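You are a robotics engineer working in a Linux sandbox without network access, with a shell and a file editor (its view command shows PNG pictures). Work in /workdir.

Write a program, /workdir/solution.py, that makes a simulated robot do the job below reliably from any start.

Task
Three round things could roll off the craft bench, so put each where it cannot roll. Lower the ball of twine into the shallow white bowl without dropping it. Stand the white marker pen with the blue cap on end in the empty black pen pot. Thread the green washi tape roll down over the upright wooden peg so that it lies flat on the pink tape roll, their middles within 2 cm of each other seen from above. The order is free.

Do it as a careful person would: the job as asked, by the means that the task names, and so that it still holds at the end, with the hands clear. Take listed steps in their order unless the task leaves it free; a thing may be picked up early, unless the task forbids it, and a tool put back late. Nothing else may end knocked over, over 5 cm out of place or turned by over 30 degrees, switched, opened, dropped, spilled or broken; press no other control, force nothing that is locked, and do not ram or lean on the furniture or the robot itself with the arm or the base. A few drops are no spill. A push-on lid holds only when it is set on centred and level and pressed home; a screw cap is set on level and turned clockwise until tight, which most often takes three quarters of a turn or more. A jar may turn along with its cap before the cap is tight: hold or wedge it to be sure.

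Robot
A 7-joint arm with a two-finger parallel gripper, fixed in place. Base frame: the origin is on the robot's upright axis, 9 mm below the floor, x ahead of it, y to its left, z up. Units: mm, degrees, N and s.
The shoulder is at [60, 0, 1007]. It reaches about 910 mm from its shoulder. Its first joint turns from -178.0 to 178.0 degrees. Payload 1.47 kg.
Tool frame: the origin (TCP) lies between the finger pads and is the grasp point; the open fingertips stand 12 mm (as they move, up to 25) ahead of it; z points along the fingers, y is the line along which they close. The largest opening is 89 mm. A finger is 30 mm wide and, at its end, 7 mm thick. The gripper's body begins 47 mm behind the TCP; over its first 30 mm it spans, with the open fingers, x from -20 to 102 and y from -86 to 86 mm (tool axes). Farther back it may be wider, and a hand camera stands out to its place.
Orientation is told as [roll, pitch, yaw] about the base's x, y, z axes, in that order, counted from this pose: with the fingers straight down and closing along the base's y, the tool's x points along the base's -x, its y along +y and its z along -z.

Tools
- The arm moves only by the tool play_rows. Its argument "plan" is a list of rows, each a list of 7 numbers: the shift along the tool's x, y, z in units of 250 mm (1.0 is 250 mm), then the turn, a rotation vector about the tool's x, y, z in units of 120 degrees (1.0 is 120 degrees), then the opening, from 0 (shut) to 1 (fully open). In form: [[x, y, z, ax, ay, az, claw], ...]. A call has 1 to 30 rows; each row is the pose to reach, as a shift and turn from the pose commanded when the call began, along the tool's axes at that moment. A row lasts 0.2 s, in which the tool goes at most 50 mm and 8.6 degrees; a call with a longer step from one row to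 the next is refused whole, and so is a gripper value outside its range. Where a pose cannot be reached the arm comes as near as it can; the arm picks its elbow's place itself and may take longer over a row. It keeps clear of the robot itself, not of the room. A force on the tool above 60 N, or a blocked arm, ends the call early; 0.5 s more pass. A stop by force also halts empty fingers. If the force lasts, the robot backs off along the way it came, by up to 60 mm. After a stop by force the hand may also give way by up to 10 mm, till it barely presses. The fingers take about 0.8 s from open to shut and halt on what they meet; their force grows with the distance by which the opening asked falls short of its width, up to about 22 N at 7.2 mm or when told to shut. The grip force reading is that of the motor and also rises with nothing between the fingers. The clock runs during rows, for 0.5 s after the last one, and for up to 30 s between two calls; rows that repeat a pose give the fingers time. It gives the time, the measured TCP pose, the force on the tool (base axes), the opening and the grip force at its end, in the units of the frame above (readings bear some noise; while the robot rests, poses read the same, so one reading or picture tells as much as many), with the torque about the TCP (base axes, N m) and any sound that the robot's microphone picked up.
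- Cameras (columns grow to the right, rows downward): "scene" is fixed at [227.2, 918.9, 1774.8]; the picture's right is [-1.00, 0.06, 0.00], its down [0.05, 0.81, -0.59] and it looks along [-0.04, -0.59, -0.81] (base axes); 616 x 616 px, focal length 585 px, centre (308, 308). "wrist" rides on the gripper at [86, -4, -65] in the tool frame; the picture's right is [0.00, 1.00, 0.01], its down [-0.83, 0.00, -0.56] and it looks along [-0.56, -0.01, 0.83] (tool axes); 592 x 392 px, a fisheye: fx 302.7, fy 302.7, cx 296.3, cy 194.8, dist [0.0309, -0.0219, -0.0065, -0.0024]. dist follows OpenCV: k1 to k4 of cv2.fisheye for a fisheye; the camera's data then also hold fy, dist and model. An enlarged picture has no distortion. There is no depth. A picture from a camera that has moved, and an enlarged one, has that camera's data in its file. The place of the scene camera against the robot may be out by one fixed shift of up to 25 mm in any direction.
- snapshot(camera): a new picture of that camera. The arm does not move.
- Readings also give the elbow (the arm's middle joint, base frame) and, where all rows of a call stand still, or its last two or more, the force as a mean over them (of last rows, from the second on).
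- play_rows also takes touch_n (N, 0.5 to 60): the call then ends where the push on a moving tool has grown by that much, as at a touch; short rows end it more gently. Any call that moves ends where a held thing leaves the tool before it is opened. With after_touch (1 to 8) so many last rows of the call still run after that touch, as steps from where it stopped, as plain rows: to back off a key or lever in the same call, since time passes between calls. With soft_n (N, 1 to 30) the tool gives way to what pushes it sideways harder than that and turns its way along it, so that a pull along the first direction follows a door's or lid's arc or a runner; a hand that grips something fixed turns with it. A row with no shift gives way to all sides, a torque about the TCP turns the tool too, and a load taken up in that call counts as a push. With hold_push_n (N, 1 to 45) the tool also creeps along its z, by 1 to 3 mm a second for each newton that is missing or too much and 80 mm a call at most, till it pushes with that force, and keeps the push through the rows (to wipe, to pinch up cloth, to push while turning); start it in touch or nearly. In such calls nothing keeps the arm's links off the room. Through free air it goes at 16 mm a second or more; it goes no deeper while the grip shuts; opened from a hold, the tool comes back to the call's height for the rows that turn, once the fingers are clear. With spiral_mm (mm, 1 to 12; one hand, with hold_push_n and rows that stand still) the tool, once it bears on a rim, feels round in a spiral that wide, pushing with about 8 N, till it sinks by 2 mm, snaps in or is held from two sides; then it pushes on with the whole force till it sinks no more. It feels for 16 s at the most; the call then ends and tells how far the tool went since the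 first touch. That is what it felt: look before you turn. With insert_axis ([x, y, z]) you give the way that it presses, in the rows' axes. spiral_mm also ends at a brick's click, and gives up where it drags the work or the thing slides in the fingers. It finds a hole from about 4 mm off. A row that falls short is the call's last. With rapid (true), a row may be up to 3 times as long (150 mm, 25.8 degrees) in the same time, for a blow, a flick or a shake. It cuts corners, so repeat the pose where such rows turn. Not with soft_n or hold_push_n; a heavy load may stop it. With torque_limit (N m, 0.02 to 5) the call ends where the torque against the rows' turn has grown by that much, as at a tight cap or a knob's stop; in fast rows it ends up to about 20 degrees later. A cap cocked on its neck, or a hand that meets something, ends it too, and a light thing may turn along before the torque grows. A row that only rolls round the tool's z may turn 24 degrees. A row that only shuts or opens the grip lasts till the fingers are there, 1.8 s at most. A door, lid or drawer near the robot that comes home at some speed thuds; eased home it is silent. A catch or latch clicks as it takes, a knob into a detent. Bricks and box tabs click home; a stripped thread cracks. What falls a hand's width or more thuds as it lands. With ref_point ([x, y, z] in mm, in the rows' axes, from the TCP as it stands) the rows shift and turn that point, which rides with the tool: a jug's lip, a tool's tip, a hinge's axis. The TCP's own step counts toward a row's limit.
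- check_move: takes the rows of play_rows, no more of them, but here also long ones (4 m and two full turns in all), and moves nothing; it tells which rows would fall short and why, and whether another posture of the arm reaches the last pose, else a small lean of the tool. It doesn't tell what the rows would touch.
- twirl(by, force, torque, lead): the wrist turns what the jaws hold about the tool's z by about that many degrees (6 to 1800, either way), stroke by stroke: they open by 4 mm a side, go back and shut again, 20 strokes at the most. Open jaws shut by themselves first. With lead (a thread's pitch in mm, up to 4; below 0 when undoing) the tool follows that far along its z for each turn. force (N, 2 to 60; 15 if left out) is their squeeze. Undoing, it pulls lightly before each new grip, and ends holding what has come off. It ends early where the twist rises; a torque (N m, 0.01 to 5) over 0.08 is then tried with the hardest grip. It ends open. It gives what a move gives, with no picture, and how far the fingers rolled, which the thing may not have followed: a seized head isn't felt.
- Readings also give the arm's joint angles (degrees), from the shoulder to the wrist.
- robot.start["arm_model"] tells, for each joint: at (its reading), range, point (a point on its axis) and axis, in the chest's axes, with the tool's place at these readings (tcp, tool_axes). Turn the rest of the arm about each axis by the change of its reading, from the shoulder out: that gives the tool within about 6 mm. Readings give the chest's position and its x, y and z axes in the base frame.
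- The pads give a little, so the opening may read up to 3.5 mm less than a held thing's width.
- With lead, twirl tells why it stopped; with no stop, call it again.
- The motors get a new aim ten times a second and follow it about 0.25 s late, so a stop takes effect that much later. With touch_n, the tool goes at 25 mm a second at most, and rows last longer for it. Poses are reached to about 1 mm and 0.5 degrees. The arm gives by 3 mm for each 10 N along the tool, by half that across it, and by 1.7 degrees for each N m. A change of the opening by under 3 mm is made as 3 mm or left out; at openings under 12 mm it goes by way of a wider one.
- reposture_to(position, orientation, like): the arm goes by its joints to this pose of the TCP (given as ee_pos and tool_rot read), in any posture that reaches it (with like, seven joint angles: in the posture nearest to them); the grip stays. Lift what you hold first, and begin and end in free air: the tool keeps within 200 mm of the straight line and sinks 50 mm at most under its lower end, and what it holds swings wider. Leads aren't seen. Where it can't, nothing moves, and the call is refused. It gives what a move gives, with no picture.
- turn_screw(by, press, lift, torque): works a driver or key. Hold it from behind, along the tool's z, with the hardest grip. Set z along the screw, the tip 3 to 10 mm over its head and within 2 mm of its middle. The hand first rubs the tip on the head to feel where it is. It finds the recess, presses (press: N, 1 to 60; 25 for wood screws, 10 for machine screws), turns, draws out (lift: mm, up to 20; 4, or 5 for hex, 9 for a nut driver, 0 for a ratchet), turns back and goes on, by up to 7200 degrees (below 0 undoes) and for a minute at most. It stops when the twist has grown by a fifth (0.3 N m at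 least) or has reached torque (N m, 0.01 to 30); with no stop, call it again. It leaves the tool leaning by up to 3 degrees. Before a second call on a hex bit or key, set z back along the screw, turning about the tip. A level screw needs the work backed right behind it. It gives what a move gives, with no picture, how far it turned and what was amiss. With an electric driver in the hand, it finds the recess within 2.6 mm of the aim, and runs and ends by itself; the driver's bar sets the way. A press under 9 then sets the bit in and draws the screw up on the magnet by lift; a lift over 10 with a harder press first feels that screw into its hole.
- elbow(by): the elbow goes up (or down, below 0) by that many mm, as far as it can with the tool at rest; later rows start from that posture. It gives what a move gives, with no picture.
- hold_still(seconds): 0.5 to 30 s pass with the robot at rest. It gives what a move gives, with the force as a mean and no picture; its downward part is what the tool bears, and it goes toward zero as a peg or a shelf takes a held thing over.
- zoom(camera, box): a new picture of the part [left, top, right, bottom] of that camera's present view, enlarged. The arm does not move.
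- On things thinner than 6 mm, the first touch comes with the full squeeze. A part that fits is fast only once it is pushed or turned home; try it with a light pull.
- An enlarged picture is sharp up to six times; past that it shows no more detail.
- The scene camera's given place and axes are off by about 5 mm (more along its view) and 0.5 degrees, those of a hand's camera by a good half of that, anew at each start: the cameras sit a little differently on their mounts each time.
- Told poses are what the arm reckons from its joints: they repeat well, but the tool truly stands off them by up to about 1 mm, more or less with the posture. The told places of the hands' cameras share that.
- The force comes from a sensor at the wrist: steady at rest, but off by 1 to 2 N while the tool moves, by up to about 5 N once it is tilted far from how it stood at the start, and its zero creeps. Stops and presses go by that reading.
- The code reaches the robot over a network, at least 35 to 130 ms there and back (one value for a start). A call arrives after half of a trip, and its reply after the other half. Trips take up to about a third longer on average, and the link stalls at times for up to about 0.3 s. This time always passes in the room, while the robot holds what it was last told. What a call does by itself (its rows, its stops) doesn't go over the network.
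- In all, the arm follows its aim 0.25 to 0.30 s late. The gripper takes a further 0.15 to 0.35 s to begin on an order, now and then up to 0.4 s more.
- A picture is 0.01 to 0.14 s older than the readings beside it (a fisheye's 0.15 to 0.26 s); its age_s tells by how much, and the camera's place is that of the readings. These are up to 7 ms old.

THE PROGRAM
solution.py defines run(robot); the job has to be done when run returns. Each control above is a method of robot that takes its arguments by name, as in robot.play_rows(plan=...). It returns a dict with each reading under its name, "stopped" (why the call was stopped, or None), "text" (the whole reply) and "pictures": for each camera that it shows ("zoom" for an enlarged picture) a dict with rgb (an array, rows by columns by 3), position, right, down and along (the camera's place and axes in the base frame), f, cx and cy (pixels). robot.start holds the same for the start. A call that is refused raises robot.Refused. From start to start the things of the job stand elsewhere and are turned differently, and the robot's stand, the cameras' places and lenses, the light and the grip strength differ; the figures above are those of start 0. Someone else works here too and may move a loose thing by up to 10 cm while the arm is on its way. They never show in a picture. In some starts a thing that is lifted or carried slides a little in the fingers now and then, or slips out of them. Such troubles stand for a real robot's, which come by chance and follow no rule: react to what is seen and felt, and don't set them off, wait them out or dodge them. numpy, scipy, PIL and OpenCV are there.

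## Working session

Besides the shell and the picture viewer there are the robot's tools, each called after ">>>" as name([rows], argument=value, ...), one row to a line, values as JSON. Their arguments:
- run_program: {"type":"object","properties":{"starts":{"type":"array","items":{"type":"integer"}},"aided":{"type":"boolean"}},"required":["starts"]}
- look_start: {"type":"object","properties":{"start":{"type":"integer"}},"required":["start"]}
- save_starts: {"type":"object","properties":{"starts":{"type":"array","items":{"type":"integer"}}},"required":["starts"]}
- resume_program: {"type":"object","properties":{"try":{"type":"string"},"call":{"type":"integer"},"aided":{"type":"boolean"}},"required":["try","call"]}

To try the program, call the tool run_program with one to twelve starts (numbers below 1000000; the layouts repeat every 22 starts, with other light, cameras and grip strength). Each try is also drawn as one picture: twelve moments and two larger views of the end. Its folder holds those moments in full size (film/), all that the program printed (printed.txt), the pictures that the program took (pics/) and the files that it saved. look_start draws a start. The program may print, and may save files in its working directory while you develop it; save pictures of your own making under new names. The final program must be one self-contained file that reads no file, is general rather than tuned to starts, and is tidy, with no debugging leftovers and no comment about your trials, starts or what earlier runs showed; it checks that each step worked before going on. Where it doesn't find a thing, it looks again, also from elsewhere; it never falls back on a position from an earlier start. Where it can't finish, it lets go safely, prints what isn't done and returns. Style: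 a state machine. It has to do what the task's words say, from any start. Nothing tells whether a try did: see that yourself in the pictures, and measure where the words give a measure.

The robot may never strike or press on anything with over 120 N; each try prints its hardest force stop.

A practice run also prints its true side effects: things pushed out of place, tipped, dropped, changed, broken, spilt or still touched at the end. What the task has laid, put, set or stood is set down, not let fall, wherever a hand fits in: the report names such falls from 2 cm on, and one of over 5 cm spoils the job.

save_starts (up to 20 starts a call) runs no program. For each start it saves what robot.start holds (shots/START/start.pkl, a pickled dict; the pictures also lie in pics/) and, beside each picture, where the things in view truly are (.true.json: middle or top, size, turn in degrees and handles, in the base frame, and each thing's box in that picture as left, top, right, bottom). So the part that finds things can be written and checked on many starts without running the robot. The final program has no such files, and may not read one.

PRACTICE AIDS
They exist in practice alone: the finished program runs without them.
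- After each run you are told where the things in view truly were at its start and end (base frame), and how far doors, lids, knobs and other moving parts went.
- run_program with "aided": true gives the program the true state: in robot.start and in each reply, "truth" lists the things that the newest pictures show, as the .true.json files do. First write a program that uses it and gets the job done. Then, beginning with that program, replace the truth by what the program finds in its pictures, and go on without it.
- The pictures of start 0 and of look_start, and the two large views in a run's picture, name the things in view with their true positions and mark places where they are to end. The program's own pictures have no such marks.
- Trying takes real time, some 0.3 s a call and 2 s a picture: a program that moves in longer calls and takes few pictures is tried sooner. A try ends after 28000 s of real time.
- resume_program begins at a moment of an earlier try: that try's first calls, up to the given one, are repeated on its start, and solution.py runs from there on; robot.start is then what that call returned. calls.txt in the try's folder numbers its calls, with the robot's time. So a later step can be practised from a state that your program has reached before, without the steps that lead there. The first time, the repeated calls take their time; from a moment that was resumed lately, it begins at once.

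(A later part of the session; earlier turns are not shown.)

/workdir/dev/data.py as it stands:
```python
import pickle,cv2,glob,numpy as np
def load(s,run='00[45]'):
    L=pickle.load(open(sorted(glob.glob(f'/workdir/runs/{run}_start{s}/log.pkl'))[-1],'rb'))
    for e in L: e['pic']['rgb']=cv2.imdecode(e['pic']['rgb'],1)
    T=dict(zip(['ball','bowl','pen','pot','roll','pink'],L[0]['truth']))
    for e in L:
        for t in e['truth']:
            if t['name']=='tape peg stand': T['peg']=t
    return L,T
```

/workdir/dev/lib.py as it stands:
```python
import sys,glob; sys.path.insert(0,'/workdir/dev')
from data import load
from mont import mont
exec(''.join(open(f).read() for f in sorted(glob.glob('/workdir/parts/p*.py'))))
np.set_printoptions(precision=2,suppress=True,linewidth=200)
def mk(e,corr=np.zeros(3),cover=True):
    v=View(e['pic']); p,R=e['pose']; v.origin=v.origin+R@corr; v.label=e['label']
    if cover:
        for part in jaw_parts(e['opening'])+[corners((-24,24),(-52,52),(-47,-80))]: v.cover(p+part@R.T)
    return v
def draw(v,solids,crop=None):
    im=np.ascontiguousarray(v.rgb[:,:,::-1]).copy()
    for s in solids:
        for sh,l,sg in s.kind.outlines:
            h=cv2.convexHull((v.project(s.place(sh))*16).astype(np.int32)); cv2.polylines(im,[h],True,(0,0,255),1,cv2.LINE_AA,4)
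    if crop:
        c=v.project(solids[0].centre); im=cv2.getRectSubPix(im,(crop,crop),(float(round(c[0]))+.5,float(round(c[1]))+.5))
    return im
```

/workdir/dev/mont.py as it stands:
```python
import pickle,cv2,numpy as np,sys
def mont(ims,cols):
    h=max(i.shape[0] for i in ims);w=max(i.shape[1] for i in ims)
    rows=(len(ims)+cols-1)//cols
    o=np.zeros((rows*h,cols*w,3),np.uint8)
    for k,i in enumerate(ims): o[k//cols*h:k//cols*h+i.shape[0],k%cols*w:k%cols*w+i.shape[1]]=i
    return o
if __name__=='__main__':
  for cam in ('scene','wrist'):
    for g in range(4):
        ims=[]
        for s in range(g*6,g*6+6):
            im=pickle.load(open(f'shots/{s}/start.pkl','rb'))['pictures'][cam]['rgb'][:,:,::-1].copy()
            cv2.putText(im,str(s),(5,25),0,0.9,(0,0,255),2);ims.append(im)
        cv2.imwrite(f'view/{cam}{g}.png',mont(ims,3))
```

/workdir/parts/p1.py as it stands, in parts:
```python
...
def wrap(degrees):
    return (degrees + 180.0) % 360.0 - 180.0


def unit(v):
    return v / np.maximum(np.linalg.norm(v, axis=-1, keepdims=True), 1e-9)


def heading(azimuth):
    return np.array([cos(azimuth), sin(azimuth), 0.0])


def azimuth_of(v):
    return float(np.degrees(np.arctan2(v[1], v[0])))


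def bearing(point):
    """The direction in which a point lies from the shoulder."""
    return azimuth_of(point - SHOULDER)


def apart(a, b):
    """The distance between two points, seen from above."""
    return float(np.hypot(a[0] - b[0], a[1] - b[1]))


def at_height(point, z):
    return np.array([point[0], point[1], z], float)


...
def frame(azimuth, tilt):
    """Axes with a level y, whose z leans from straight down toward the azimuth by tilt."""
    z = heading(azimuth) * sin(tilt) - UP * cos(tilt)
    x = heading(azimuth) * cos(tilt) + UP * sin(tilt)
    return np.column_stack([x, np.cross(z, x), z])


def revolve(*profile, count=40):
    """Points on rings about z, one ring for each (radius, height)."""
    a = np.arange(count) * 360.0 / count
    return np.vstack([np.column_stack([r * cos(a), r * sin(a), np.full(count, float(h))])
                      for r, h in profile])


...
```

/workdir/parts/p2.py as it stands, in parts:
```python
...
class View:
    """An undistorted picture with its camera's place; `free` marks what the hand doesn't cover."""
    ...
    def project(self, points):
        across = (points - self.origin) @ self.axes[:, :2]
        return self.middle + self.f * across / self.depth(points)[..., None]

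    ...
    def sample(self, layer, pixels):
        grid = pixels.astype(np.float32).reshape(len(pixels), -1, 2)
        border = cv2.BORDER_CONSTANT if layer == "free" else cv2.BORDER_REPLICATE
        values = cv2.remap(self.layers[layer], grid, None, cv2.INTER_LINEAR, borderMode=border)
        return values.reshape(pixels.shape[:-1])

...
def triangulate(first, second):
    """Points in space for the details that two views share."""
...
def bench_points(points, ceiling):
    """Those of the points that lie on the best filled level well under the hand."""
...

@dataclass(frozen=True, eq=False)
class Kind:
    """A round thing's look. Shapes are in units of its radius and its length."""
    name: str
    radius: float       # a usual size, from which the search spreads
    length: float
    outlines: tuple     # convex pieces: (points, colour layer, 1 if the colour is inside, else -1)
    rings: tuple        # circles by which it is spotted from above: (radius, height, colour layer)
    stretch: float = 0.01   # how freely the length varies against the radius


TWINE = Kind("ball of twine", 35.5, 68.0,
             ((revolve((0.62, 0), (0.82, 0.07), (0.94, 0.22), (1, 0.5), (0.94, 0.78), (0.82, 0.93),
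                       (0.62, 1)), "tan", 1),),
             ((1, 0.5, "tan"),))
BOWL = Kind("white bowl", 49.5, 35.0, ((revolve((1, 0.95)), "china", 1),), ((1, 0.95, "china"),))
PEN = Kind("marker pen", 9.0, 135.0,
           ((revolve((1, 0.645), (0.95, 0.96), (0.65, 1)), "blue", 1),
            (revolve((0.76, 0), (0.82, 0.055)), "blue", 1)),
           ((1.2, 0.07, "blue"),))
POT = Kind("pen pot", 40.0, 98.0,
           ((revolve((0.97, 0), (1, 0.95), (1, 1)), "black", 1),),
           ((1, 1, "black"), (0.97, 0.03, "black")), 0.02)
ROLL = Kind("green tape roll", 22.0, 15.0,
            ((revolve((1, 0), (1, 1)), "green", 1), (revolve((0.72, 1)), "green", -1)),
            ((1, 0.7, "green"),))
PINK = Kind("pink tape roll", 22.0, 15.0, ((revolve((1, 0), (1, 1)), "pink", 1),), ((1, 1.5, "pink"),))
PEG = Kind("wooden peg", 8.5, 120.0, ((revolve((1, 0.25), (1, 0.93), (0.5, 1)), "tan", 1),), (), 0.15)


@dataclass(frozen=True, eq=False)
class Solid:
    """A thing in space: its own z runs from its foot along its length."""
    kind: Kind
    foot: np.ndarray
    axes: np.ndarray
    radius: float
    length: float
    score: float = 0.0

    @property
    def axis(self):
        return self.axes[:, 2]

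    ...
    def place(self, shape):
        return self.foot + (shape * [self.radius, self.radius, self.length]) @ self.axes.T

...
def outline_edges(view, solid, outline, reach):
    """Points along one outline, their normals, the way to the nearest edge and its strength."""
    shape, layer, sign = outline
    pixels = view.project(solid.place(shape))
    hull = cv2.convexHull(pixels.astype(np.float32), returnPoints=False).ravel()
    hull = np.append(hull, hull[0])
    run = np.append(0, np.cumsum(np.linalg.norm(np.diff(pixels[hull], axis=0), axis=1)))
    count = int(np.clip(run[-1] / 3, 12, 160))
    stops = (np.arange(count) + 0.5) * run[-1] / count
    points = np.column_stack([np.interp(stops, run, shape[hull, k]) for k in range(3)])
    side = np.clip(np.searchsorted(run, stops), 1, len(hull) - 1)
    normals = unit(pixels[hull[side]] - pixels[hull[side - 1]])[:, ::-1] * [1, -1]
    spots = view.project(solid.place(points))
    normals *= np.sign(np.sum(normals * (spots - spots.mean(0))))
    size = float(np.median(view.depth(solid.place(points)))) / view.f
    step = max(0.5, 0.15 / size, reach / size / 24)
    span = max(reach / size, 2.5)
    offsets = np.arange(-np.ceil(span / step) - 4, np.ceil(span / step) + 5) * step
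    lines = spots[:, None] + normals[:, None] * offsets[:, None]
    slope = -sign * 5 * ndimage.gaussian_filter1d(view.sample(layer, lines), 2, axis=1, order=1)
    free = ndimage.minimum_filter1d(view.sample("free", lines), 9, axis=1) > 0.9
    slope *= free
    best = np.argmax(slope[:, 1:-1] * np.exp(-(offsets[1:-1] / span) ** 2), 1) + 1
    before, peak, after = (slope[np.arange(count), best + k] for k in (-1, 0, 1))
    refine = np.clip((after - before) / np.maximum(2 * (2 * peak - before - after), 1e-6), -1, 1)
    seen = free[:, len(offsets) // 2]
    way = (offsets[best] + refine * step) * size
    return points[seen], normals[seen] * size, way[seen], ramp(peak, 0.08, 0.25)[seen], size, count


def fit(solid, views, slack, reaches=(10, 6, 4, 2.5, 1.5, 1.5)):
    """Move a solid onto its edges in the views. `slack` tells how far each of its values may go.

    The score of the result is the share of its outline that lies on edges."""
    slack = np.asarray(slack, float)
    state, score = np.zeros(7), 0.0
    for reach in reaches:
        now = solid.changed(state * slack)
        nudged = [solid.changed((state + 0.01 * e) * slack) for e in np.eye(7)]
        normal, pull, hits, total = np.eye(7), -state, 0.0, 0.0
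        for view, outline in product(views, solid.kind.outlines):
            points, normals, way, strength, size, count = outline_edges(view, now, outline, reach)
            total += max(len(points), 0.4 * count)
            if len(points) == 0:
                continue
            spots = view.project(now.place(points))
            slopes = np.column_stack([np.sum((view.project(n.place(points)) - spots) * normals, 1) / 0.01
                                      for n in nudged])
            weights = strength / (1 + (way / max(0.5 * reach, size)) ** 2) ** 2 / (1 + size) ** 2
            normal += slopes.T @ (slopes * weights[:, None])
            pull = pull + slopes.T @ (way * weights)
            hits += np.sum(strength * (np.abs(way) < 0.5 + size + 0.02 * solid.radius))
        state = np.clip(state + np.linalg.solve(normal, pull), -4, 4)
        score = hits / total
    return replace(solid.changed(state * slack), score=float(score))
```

View /workdir/view/a.png

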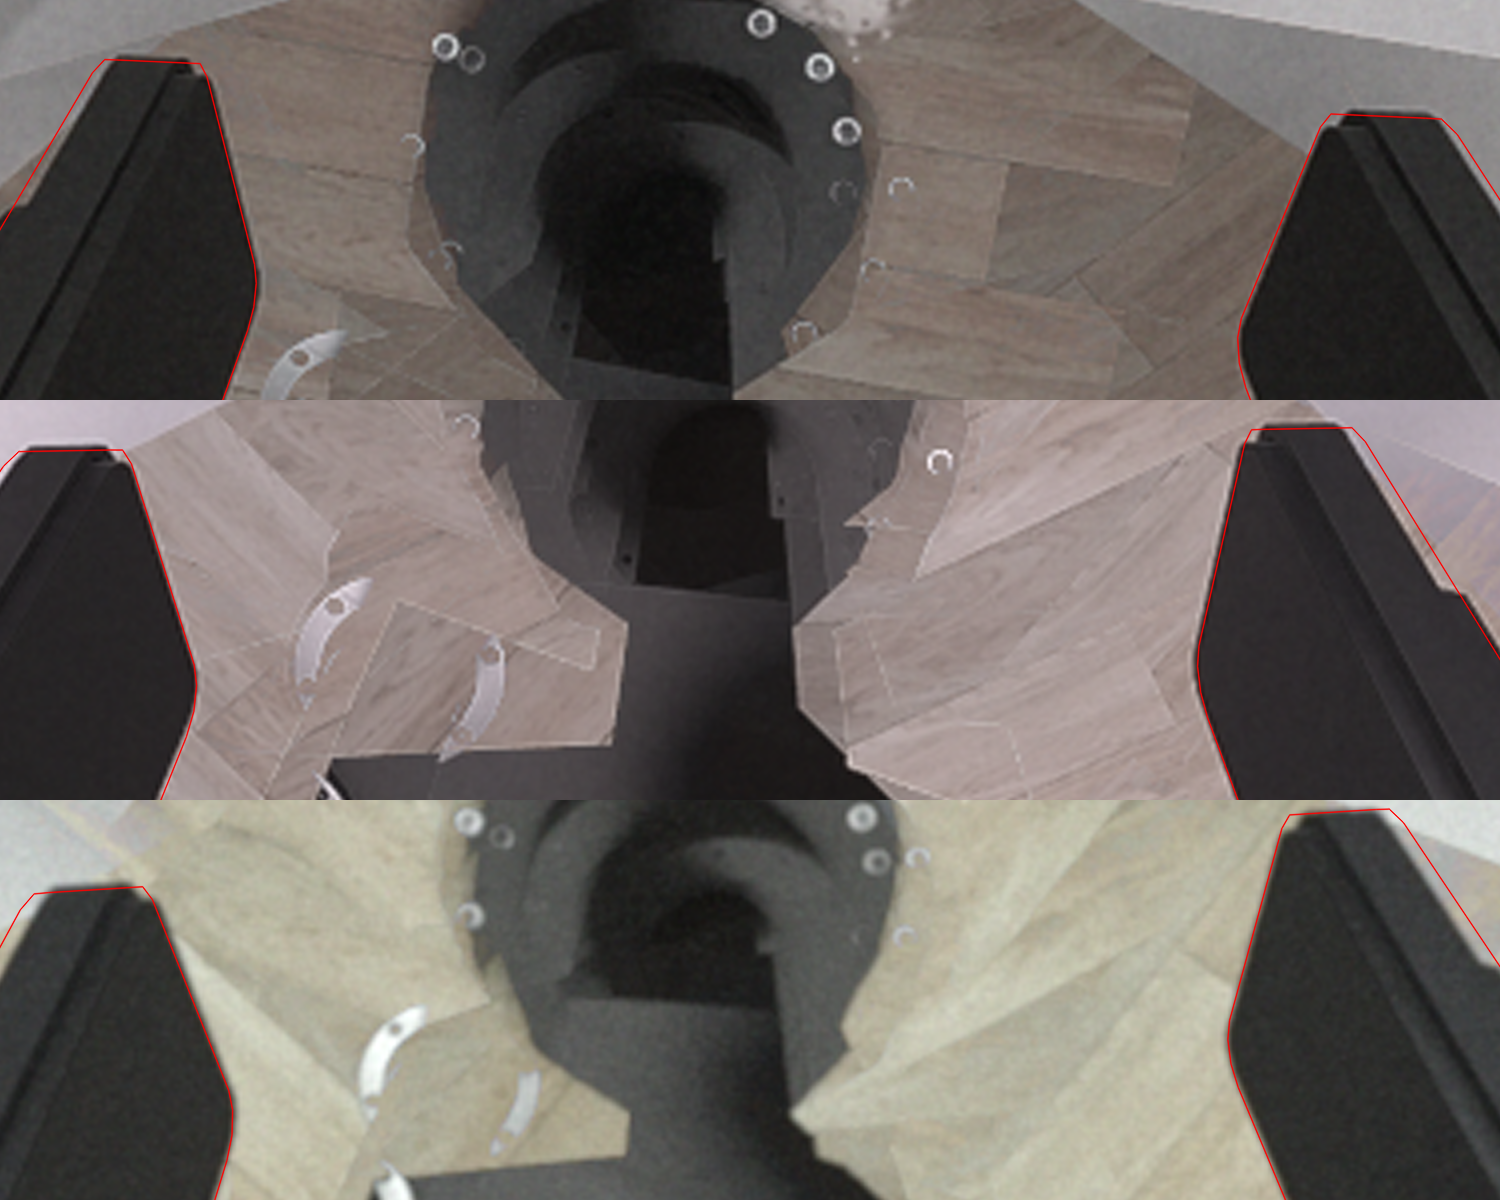

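```bash
cd /workdir; cat >> dev/lib.py <<'E'
_load=load
def load(s):
    L,T=_load(s)
    for e in L:
        c=e['pic']; t,Rm=e['mount']; R=np.column_stack([c['right'],c['down'],c['along']])@Rm.T; e['pose']=(c['position']-R@t,R)
    return L,T
E
cat > dev/c3.py <<'E'
from lib import *
import pickle
def fk(y=44.5,hw=16,th=6.5,tip=12,cr=4,inset=.7,ln=25):
    def arc(hw,tip): return [(s*(hw-cr+cr*cos(a)),tip-cr+cr*sin(a)) for s in(-1,1) for a in (0,30,60,90)]+[(-hw,tip-ln),(hw,tip-ln)]
    pl=np.array([(x,y,z) for x,z in arc(hw-inset,tip-inset)]+[(x,yy,z) for x,z in arc(hw,tip) for yy in (y+2,y+th)])
    return Kind('f',1,1,tuple((pl*[1,s,1],'light',-1) for s in(-1,1)),())
D=[]
for s in range(22):
    L,T=load(s)
    es=[e for e in L if e['label']=='survey']; e=dict(es[2]); e['pic']=dict(e['pic'],rgb=np.max([x['pic']['rgb'] for x in es],0))
    v=mk(e,cover=False); v.layers={k:v.layers[k] for k in('light','free')}; D.append((v,e['pose']))
def ev(**k):
    K=fk(**k); F=[fit(Solid(K,p,R,1,1),[v],[5,5,5,0,0,0,0],(12,8,6,4,3,2,1.5,1,1)) for v,(p,R) in D]
    res=np.mean([np.mean(np.minimum(np.abs(outline_edges(v,f,o,1)[2]),.5)) for f,(v,_) in zip(F,D) for o in K.outlines])
    return res,np.array([-R.T@(f.foot-p) for f,(v,(p,R)) in zip(F,D)]),np.array([f.score for f in F])
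P=dict(hw=16,th=6.5,cr=4,inset=.7)
for it in range(2):
  for k,d in (('th',.3),('hw',.3),('cr',1),('inset',.3)):
    r=[(ev(**dict(P,**{k:P[k]+j*d}))[0],P[k]+j*d) for j in(-2,-1,0,1,2)]; P[k]=min(r)[1]
print(P); r,C,S=ev(**P); print(r,C.mean(0),C.std(0),S)
pickle.dump(dict(enumerate(C)),open('dev/corr.pkl','wb'))
E
python3 dev/c3.py
cat > dev/c4.py <<'E'
from lib import *
import pickle,time
C=pickle.load(open('dev/corr.pkl','rb'))
KS=dict(ball=TWINE,bowl=BOWL,pen=PEN,pot=POT,roll=ROLL,pink=PINK,peg=PEG)
E={k:[] for k in KS}; ims=[];Z=[]
for s in range(22):
    L,T=load(s); tz=T['ball']['foot_top_z'][0]
    V=[mk(x,C[s]) for x in L if x['label']=='survey']
    z=np.median(bench_points(np.vstack([triangulate(a,b) for a,b in zip(V,V[1:])]),tz+350)[:,2]); Z.append(z-tz)
    for n,K in KS.items():
        if n not in T: continue
        t=T[n]; c=np.array(t['centre'])+[2,-2,0]; V=[mk(x,C[s]) for x in L if x['label'].startswith(('peg' if n=='pink' else n)+'_')]
        if n=='pen':
            A=frame(t['yaw'],90); S=Solid(K,at_height(c,z+9)-A[:,2]*K.length/2,A,K.radius,K.length); sl=[1,8,8,5,0,.1,.01]
        else: S=Solid(K,at_height(c,z+(11.5 if n=='pink' else 0)),np.eye(3),K.radius,K.length); sl=[8,8,1,0,0,.1,K.stretch]
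        f=fit(S,V,sl)
        a=bearing(c); d=f.centre-t['centre']
        E[n].append([d@heading(a),d@heading(a+90),d[2],2*f.radius-t['size'][2 if n=='pen' else 0],f.length-t['size'][0 if n=='pen' else 2],f.score,wrap(azimuth_of(f.axis)-t['yaw']) if n=='pen' else 2*f.radius])
        if s in(13,16) and n!='pink': ims.append(draw(V[1],[f],320))
print(np.array(Z))
for n in E: a=np.array(E[n]); print(n.ljust(5),'mean',a.mean(0),'sd',a.std(0),'\n       min',a.min(0),'max',a.max(0))
cv2.imwrite('view/a.png',mont(ims,6))
E
python3 dev/c4.py
```

```text
{'hw': 15.7, 'th': 6.2, 'cr': 4, 'inset': 0.39999999999999997}
0.2057246033330333 [-1.88  0.8   2.64] [2.24 1.84 2.95] [0.7  0.72 0.73 0.75 0.73 0.82 0.71 0.73 0.7  0.84 0.68 0.71 0.71 0.71 0.72 0.69 0.72 0.7  0.71 0.7  0.74 0.71]
[ 1.42  1.06 -0.83 -0.53 -0.44  0.84 -0.05 -0.49 -1.38  0.8  -0.26 -0.43  1.4   1.19 -0.26  0.17  1.91  1.17 -0.14 -0.34 -0.86  1.79]
ball  mean [-1.07 -0.27  1.51  3.44  3.4   1.   73.53] sd [0.97 0.67 0.71 0.36 0.41 0.01 4.99] 
       min [-3.21 -1.59 -0.03  2.81  2.91  0.98 65.81] max [ 1.23  0.91  3.6   4.2   4.43  1.   81.68]
bowl  mean [-1.03 -0.04 -0.11 -0.17  0.19  0.99 99.47] sd [0.76 0.8  0.79 0.34 0.27 0.02 6.69] 
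       min [-2.7  -1.42 -1.39 -0.67 -0.44  0.93 89.43] max [  1.04   1.83   2.09   0.7    0.79   1.   110.56]
pen   mean [-0.32 -0.5   0.21  0.54  2.72  0.75 -0.33] sd [1.22 1.23 1.02 0.38 1.15 0.04 0.38] 
       min [-3.53 -2.66 -1.8  -0.36 -0.88  0.66 -0.94] max [1.47 2.1  1.6  1.32 5.43 0.82 0.27]
pot   mean [-1.1  -0.22 -0.83  0.75 -0.85  0.96 80.7 ] sd [1.05 0.74 0.98 1.05 1.46 0.1  4.92] 
       min [-5.09 -1.46 -3.66 -3.77 -6.71  0.5  69.57] max [ 0.8   1.12  1.34  1.7   0.44  1.   89.15]
roll  mean [-0.73 -0.16  0.32  0.27 -0.02  0.98 44.27] sd [0.99 0.73 0.75 0.34 0.22 0.02 2.57] 
       min [-2.74 -1.49 -0.98 -0.29 -0.41  0.94 40.88] max [ 1.58  1.2   1.51  0.98  0.4   1.   47.55]
pink  mean [-0.82 -0.11  0.    0.13 -0.05  0.9  44.13] sd [1.   0.81 0.87 0.33 0.23 0.03 2.57] 
       min [-3.02 -1.7  -1.68 -0.44 -0.44  0.83 40.56] max [ 0.97  1.36  1.84  0.72  0.38  0.93 47.61]
peg   mean [ -0.74  -0.19  -0.05 -54.28  -0.99   0.59  18.08] sd [0.81 0.76 1.61 4.78 2.5  0.08 2.06] 
       min [ -2.29  -1.49  -6.61 -62.07 -10.2    0.3   15.18] max [  1.31   1.54   1.51 -47.32   1.44   0.69  23.32]
```

View /workdir/view/a.png

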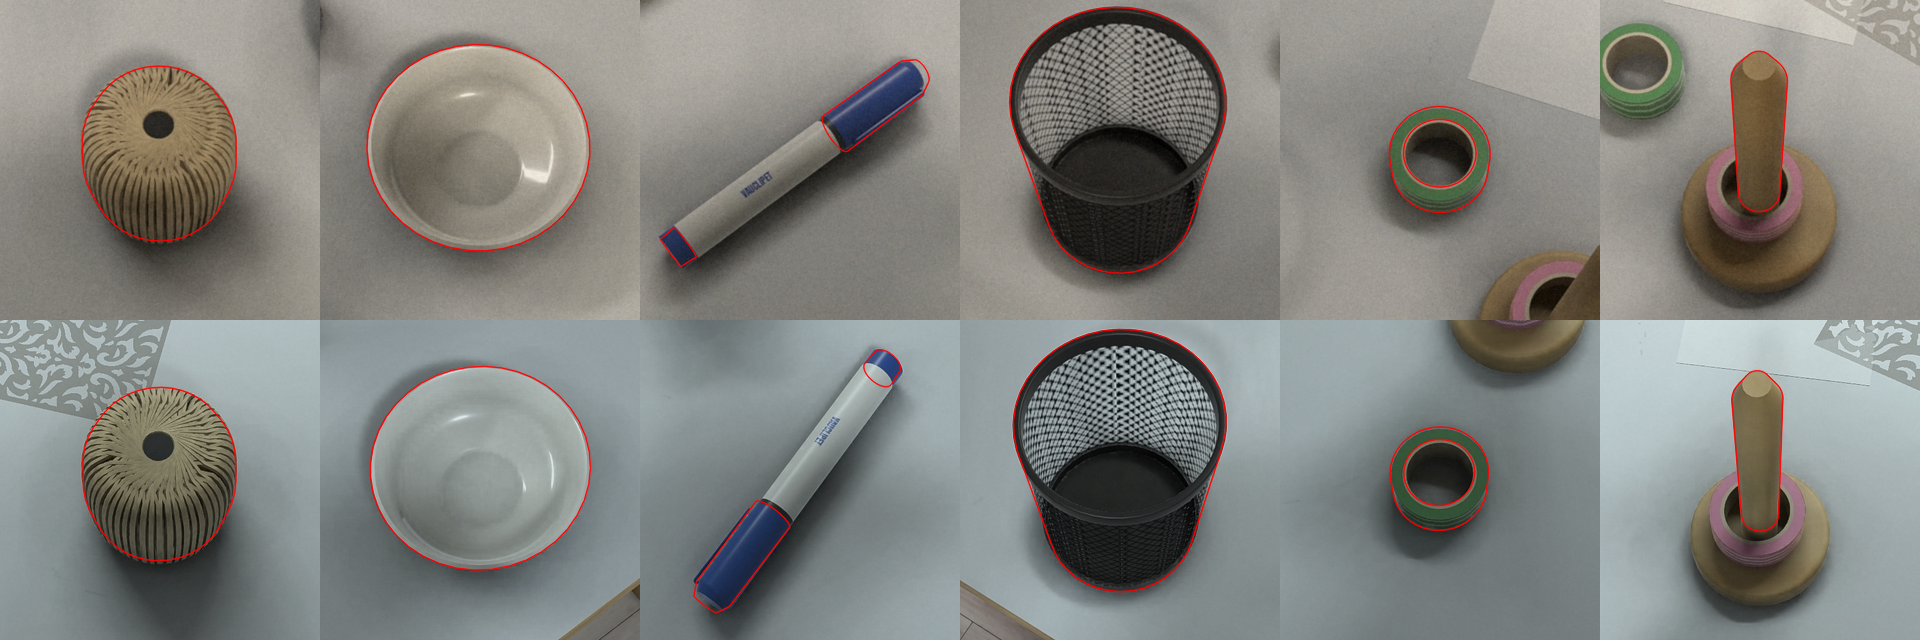

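```bash
cd /workdir; python3 - <<'E'
s=open('parts/p2.py').read()
a=s.index('@dataclass(frozen=True, eq=False)\nclass Kind'); b=s.index('@dataclass(frozen=True, eq=False)\nclass Solid')
s=s[:a]+'''@dataclass(frozen=True, eq=False)
class Outline:
    """A convex piece whose border shows as an edge in one colour layer."""
    shape: np.ndarray
    layer: str
    sign: int = 1               # -1 where the colour lies outside the border
    cut_at: float = np.inf      # the height at which the piece runs on with no edge


@dataclass(frozen=True, eq=False)
class Kind:
    """A round thing's look. Its shapes are in units of its radius and its length."""
    name: str
    radius: float               # a usual size, from which the search spreads
    length: float
    outlines: tuple
    rings: tuple = ()           # circles by which it is spotted: (radius, height, colour layer)
    stretch: float = 0.01       # how freely the length varies against the radius


TWINE = Kind("ball of twine", 36.5, 70.0,
             (Outline(revolve((0.62, 0), (0.82, 0.07), (0.94, 0.22), (1, 0.5), (0.94, 0.78),
                              (0.82, 0.93), (0.62, 1)), "tan"),),
             ((1, 0.5, "tan"),))
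BOWL = Kind("white bowl", 49.5, 35.0, (Outline(revolve((1, 0.95)), "china"),), ((1, 0.95, "china"),))
PEN = Kind("marker pen", 9.0, 135.0,
           (Outline(revolve((1, 0.66), (0.95, 0.975), (0.65, 1)), "blue", cut_at=0.66),
            Outline(revolve((0.76, 0), (0.82, 0.05)), "blue", cut_at=0.05)))
POT = Kind("pen pot", 40.0, 98.0,
           (Outline(revolve((0.97, 0), (1, 0.95), (1, 0.99)), "black"),),
           ((1, 1, "black"), (0.97, 0.03, "black")), 0.02)
ROLL = Kind("green tape roll", 22.0, 15.0,
            (Outline(revolve((1, 0), (1, 1)), "green"), Outline(revolve((0.72, 1)), "green", -1)),
            ((1, 0.7, "green"),))
PINK = Kind("pink tape roll", 22.0, 15.0, (Outline(revolve((1, 0), (1, 1)), "pink"),), ((1, 0.7, "pink"),))
PEG = Kind("wooden peg", 9.0, 120.0,
           (Outline(revolve((1, 0.45), (1, 0.93), (0.5, 1)), "tan", cut_at=0.45),), stretch=0.15)
PAD = np.array([(side * (11.7 + (4 - inset) * cos(a)), y, z)
                for y, inset in ((44.5, 0.4), (46.5, 0), (50.7, 0)) for side in (-1, 1)
                for a in (0, 30, 60, 90) for z in (8 + (4 - inset) * sin(a), -13)])
OPEN_FINGERS = Kind("fingers", 1.0, 1.0,
                    tuple(Outline(PAD * [1, side, 1], "light", -1, -13) for side in (-1, 1)))


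'''+s[b:]
s=s.replace("    shape, layer, sign = outline\n","    shape, layer, sign = outline.shape, outline.layer, outline.sign\n")
s=s.replace("""    seen = free[:, len(offsets) // 2]
""","""    edged = np.abs(points[:, 2] - outline.cut_at) > 1e-6
    seen = edged & free[:, len(offsets) // 2]
""").replace("[seen], size, count","[seen], size, edged.sum()")
s=s.replace("        score = hits / total\n","        score = hits / max(total, 1)\n")
s+='''GRID = 2.0
GOOD_FIT = 0.55


def grid_points(middle, half, z):
    """A level grid of points around a place."""
    steps = np.arange(-half, half + 1, GRID)
    x, y = np.meshgrid(middle[0] + steps, middle[1] + steps)
    return np.dstack([x, y, np.full_like(x, z)])


def ring_response(view, layer, grid, radius):
    """For each point of the grid, how well the colour ends on a circle around it."""
    pixels = view.project(grid)
    top = cv2.GaussianBlur(view.sample(layer, pixels), (0, 0), 1.0)
    free = cv2.erode(view.sample("free", pixels), np.ones((3, 3)))
    down, right = np.gradient(top)
    scale = free / (np.hypot(down, right) + 0.03)
    steps = np.arange(-int(radius / GRID) - 2, int(radius / GRID) + 3) * GRID
    x, y = np.meshgrid(steps, steps)
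    ring = np.exp(-((np.hypot(x, y) - radius) / GRID) ** 2)
    ring /= -ring.sum() * radius
    return cv2.filter2D(right * scale, -1, ring * x) + cv2.filter2D(down * scale, -1, ring * y)


def ring_guesses(kind, view, level, middle, half):
    """Likely places of a thing that stands on the level."""
    scales = np.linspace(0.84, 1.16, 2 + int(kind.radius / 8))
    grid = grid_points(middle, half, level)
    maps = np.array([np.mean([ring_response(view, layer, grid + UP * h * kind.length * s, r * kind.radius * s)
                              for r, h, layer in kind.rings], 0) for s in scales])
    best = maps.max(0)
    peaks = np.argwhere((best == ndimage.maximum_filter(best, 21)) & (best > 0.22))
    for i, j in sorted(peaks, key=lambda p: -best[tuple(p)])[:3]:
        s = scales[maps[:, i, j].argmax()]
        yield Solid(kind, grid[i, j], np.eye(3), kind.radius * s, kind.length * s, float(best[i, j]))


def pen_guesses(view, level, middle, half):
    """Likely places of the lying marker: a blue cap with a small blue end in line with it."""
    grid = grid_points(middle, half, level + PEN.radius)
    pixels = view.project(grid)
    labels, count = ndimage.label(view.sample("blue", pixels) * view.sample("free", pixels) > 0.4)
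    blobs = [grid[labels == k] for k in range(1, count + 1)]
    for cap, end in product(blobs, blobs):
        if 400 < len(cap) * GRID ** 2 < 1800 and 25 < len(end) * GRID ** 2 < 450:
            line = cap.mean(0) - end.mean(0)
            length = np.linalg.norm(line) / 0.8
            long_way = np.linalg.eigh(np.cov(cap.T))[1][:, 2]
            if 100 < length < 170 and abs(long_way @ unit(line)) > cos(20):
                yield Solid(PEN, end.mean(0) - 0.03 * line, frame(azimuth_of(line), 90),
                            length * PEN.radius / PEN.length, length, 1.0)


def showing(views, solid):
    """The views that show most of the solid."""
    points = np.vstack([solid.place(outline.shape) for outline in solid.kind.outlines])
    return [v for v in views if v.sample("free", v.project(points)).mean() > 0.7]


def settle(solid, views, rise=1.0):
    """Fit a thing that rests on a level, on its end or on its side."""
    if abs(solid.axis[2]) > 0.7:
        return fit(solid, showing(views, solid), (8, 8, rise, 0, 0, 0.06, solid.kind.stretch))
    return fit(solid, showing(views, solid), (rise, 8, 8, 10, 0, 0.06, solid.kind.stretch))


def best_of(solids):
    """The best fitting solid of a likely size, or None if none fits."""
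    good = [s for s in solids if s.score > GOOD_FIT and 0.76 < s.radius / s.kind.radius < 1.3]
    return max(good, key=lambda s: s.score, default=None)


def candidates(kind, views, level, middle=None, half=420):
    """Fits at all places that look like the thing, around `middle` or under each camera."""
    guesses = []
    for view in views:
        area = (view.origin if middle is None else middle, half)
        guesses += pen_guesses(view, level, *area) if kind is PEN else ring_guesses(kind, view, level, *area)
    distinct = []
    for guess in sorted(guesses, key=lambda g: -g.score):
        if all(apart(guess.centre, other.centre) > 6 for other in distinct):
            distinct.append(guess)
    return [settle(guess, views) for guess in distinct[:10]]


def peg_through(pink, views, level):
    """The peg that stands in the pink roll's hole."""
    foot = at_height(pink.centre, level)
    return best_of(settle(Solid(PEG, foot, np.eye(3), PEG.radius, length), views)
                   for length in np.linspace(0.8, 1.2, 5) * PEG.length)


'''
open('parts/p2.py','w').write(s)
s=open('dev/lib.py').read().replace("for sh,l,sg in s.kind.outlines:","for sh in [o.shape for o in s.kind.outlines]:")
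open('dev/lib.py','w').write(s)
E
cat > dev/c5.py <<'E'
from lib import *
import pickle,time
C=pickle.load(open('dev/corr.pkl','rb'))
KS=dict(ball=TWINE,bowl=BOWL,pen=PEN,pot=POT,roll=ROLL,pink=PINK)
for s in map(int,sys.argv[1:]):
    L,T=load(s); tz=T['ball']['foot_top_z'][0]; t0=time.time()
    V=[mk(x,C[s]) for x in L if x['label']=='survey']; o=''
    for n,K in KS.items():
        c=candidates(K,V,tz+(11.5 if n=='pink' else 0))
        g=[x for x in c if apart(x.centre,T[n]['centre'])<8]; b=[x for x in c if apart(x.centre,T[n]['centre'])>=8 and .76<x.radius/K.radius<1.3]
        o+=' %s %.2f/%.2f'%(n,max([x.score for x in g],default=0),max([x.score for x in b],default=0))
    p=peg_through(best_of(c),V,tz)
    if p is not None: o+=' peg %.2f r%.1f'%(p.score,p.radius)+(' d%.1f l%.1f'%(apart(p.centre,T['peg']['centre']),p.length-T['peg']['size'][2]) if 'peg' in T else '')
    print(s,o,'%.1fs'%(time.time()-t0))
E
export OMP_NUM_THREADS=1 OPENBLAS_NUM_THREADS=1; python3 dev/c5.py $(seq 0 10) > /tmp/a & python3 dev/c5.py $(seq 11 21) >/tmp/b; wait; cat /tmp/a /tmp/b
```

```text
0  ball 0.95/0.43 bowl 0.97/0.52 pen 0.87/0.17 pot 0.99/0.30 roll 0.93/0.20 pink 0.70/0.92 4.9s
1  ball 0.94/0.36 bowl 1.00/0.38 pen 0.85/0.00 pot 0.93/0.27 roll 0.82/0.23 pink 0.71/0.28 peg 0.89 r8.7 d0.7 l1.4 4.4s
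11  ball 0.99/0.40 bowl 1.00/0.52 pen 0.93/0.00 pot 1.00/0.42 roll 1.00/0.29 pink 0.84/0.40 peg 0.86 r9.0 d2.1 l-0.0 4.6s
12  ball 0.99/0.45 bowl 0.99/0.75 pen 0.95/0.00 pot 0.99/0.38 roll 0.98/0.25 pink 0.87/0.32 peg 0.95 r8.1 d2.8 l-0.5 4.4s
13  ball 0.99/0.33 bowl 0.98/0.70 pen 0.97/0.00 pot 0.95/0.58 roll 0.91/0.29 pink 0.84/0.29 peg 0.95 r8.7 d2.1 l-0.9 4.4s
14  ball 1.00/0.38 bowl 1.00/0.80 pen 0.68/0.00 pot 0.98/0.25 roll 0.89/0.19 pink 0.75/0.24 peg 0.77 r9.0 d0.7 l-1.8 4.2s
15  ball 1.00/0.53 bowl 0.84/0.71 pen 0.95/0.00 pot 0.99/0.44 roll 1.00/0.20 pink 0.83/0.39 peg 0.90 r9.8 d1.0 l-0.4 4.3s
16  ball 1.00/0.33 bowl 0.98/0.74 pen 0.97/0.00 pot 0.99/0.17 roll 1.00/0.22 pink 0.83/0.33 peg 0.96 r8.5 d2.8 l-1.2 4.2s
17  ball 0.98/0.44 bowl 1.00/0.98 pen 0.93/0.00 pot 0.98/0.30 roll 1.00/0.26 pink 0.80/0.31 peg 0.95 r9.2 d4.8 l2.9 4.2s
18  ball 1.00/0.35 bowl 0.99/0.44 pen 0.97/0.00 pot 0.94/0.66 roll 1.00/0.17 pink 0.88/0.26 peg 0.98 r8.4 d2.4 l-1.7 4.2s
19  ball 1.00/0.38 bowl 0.95/0.60 pen 0.82/0.00 pot 0.93/0.33 roll 0.95/0.19 pink 0.85/0.39 peg 0.97 r8.8 d2.8 l-1.5 4.1s
20  ball 1.00/0.39 bowl 0.98/0.49 pen 0.95/0.00 pot 1.00/0.28 roll 0.98/0.24 pink 0.83/0.32 peg 1.00 r8.1 d1.4 l-2.7 4.0s
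21  ball 1.00/0.40 bowl 0.97/0.73 pen 1.00/0.28 pot 1.00/0.68 roll 0.98/0.32 pink 0.84/0.85 4.3sTraceback (most recent call last):
  File "/workdir/dev/c5.py", line 12, in <module>
    p=peg_through(best_of(c),V,tz)
  File "<string>", line 418, in peg_through
AttributeError: 'NoneType' object has no attribute 'centre'
```

```bash
cd /workdir; cat > dev/c6.py <<'E'
from lib import *
import pickle,time
C=pickle.load(open('dev/corr.pkl','rb'))
KS=dict(ball=TWINE,bowl=BOWL,pen=PEN,pot=POT,roll=ROLL,pink=PINK)
ims=[]
for a in sys.argv[1:]:
    s,n=a.split(':'); s=int(s); K=KS[n]
    L,T=load(s); tz=T['ball']['foot_top_z'][0]
    V=[mk(x,C[s]) for x in L if x['label']=='survey']
    c=candidates(K,V,tz+(11.5 if n=='pink' else 0))
    g=[x for x in c if apart(x.centre,T[n]['centre'])<8] or [Solid(K,at_height(T[n]['centre'],T[n]['foot_top_z'][0]),np.eye(3),K.radius,K.length)]; b=[x for x in c if apart(x.centre,T[n]['centre'])>=8 and .76<x.radius/K.radius<1.3]
    for l in (g,b):
        x=max(l,key=lambda x:x.score); v=min(showing(V,x),key=lambda v:apart(v.origin,x.centre))
        print(a,x.centre,round(x.radius),round(x.score,2),len(showing(V,x)))
        im=cv2.resize(draw(v,[x],110),(220,220),interpolation=cv2.INTER_CUBIC)
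        v2=View.__new__(View); v2.__dict__=dict(v.__dict__); la=v.layers[K.outlines[0].layer]; v2.rgb=np.dstack([np.clip(la*(100 if n=='bowl' else 255)+(128 if n=='bowl' else 0),0,255).astype(np.uint8)]*3)
        ims.append(np.vstack([im,cv2.resize(draw(v2,[x],110),(220,220))]))
cv2.imwrite('view/a.png',mont(ims,8))
E
python3 dev/c6.py 0:pink 2:pink 17:bowl 21:pot
```

```text
0:pink [351.97 537.85 866.12] 24 0.7 4Traceback (most recent call last):
  File "/workdir/dev/c6.py", line 13, in <module>
    x=max(l,key=lambda x:x.score); v=min(showing(V,x),key=lambda v:apart(v.origin,x.centre))
                                     ~~~^^^^^^^^^^^^^^^^^^^^^^^^^^^^^^^^^^^^^^^^^^^^^^^^^^^^
ValueError: min() iterable argument is empty
```

View /workdir/view/a.png

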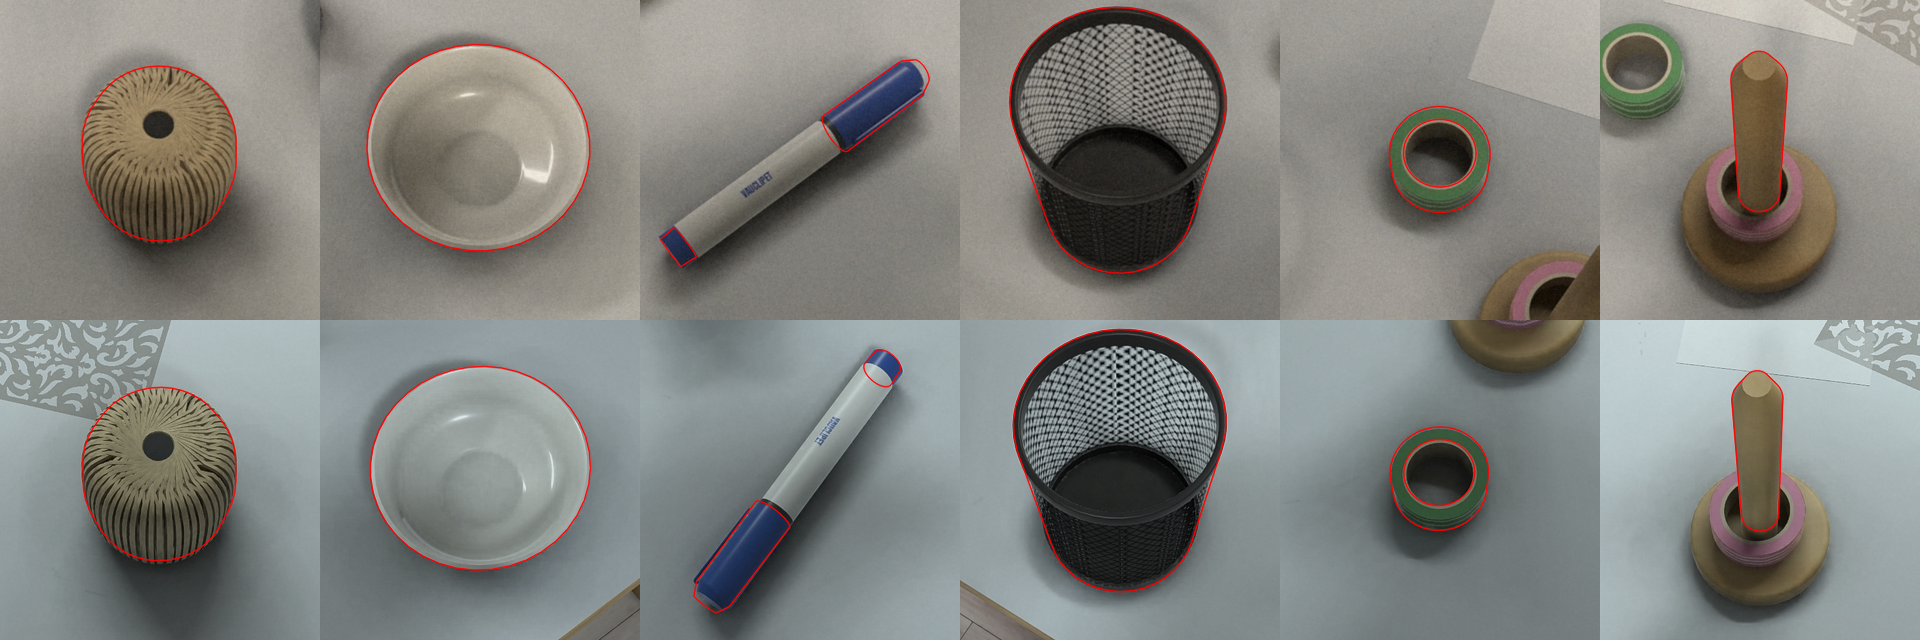

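```bash
cd /workdir; sed -i 's/v=min(showing(V,x),key/v=min(showing(V,x) or V,key/' dev/c6.py; python3 dev/c6.py 0:pink 2:pink 17:bowl 21:pot
```

```text
0:pink [351.97 537.85 866.12] 24 0.7 4
0:pink [1010.09  309.13  863.97] 18 0.92 0
2:pink [424.69 526.46 839.58] 23 0.53 5
2:pink [790.49 189.24 838.18] 20 0.32 3
17:bowl [792.54  69.23 855.3 ] 56 1.0 2
17:bowl [165.32  -2.98 854.27] 52 0.98 2
21:pot [ 75.15 539.84 784.27] 38 1.0 3
21:pot [-121.09   91.4   778.21] 33 0.68 1
```

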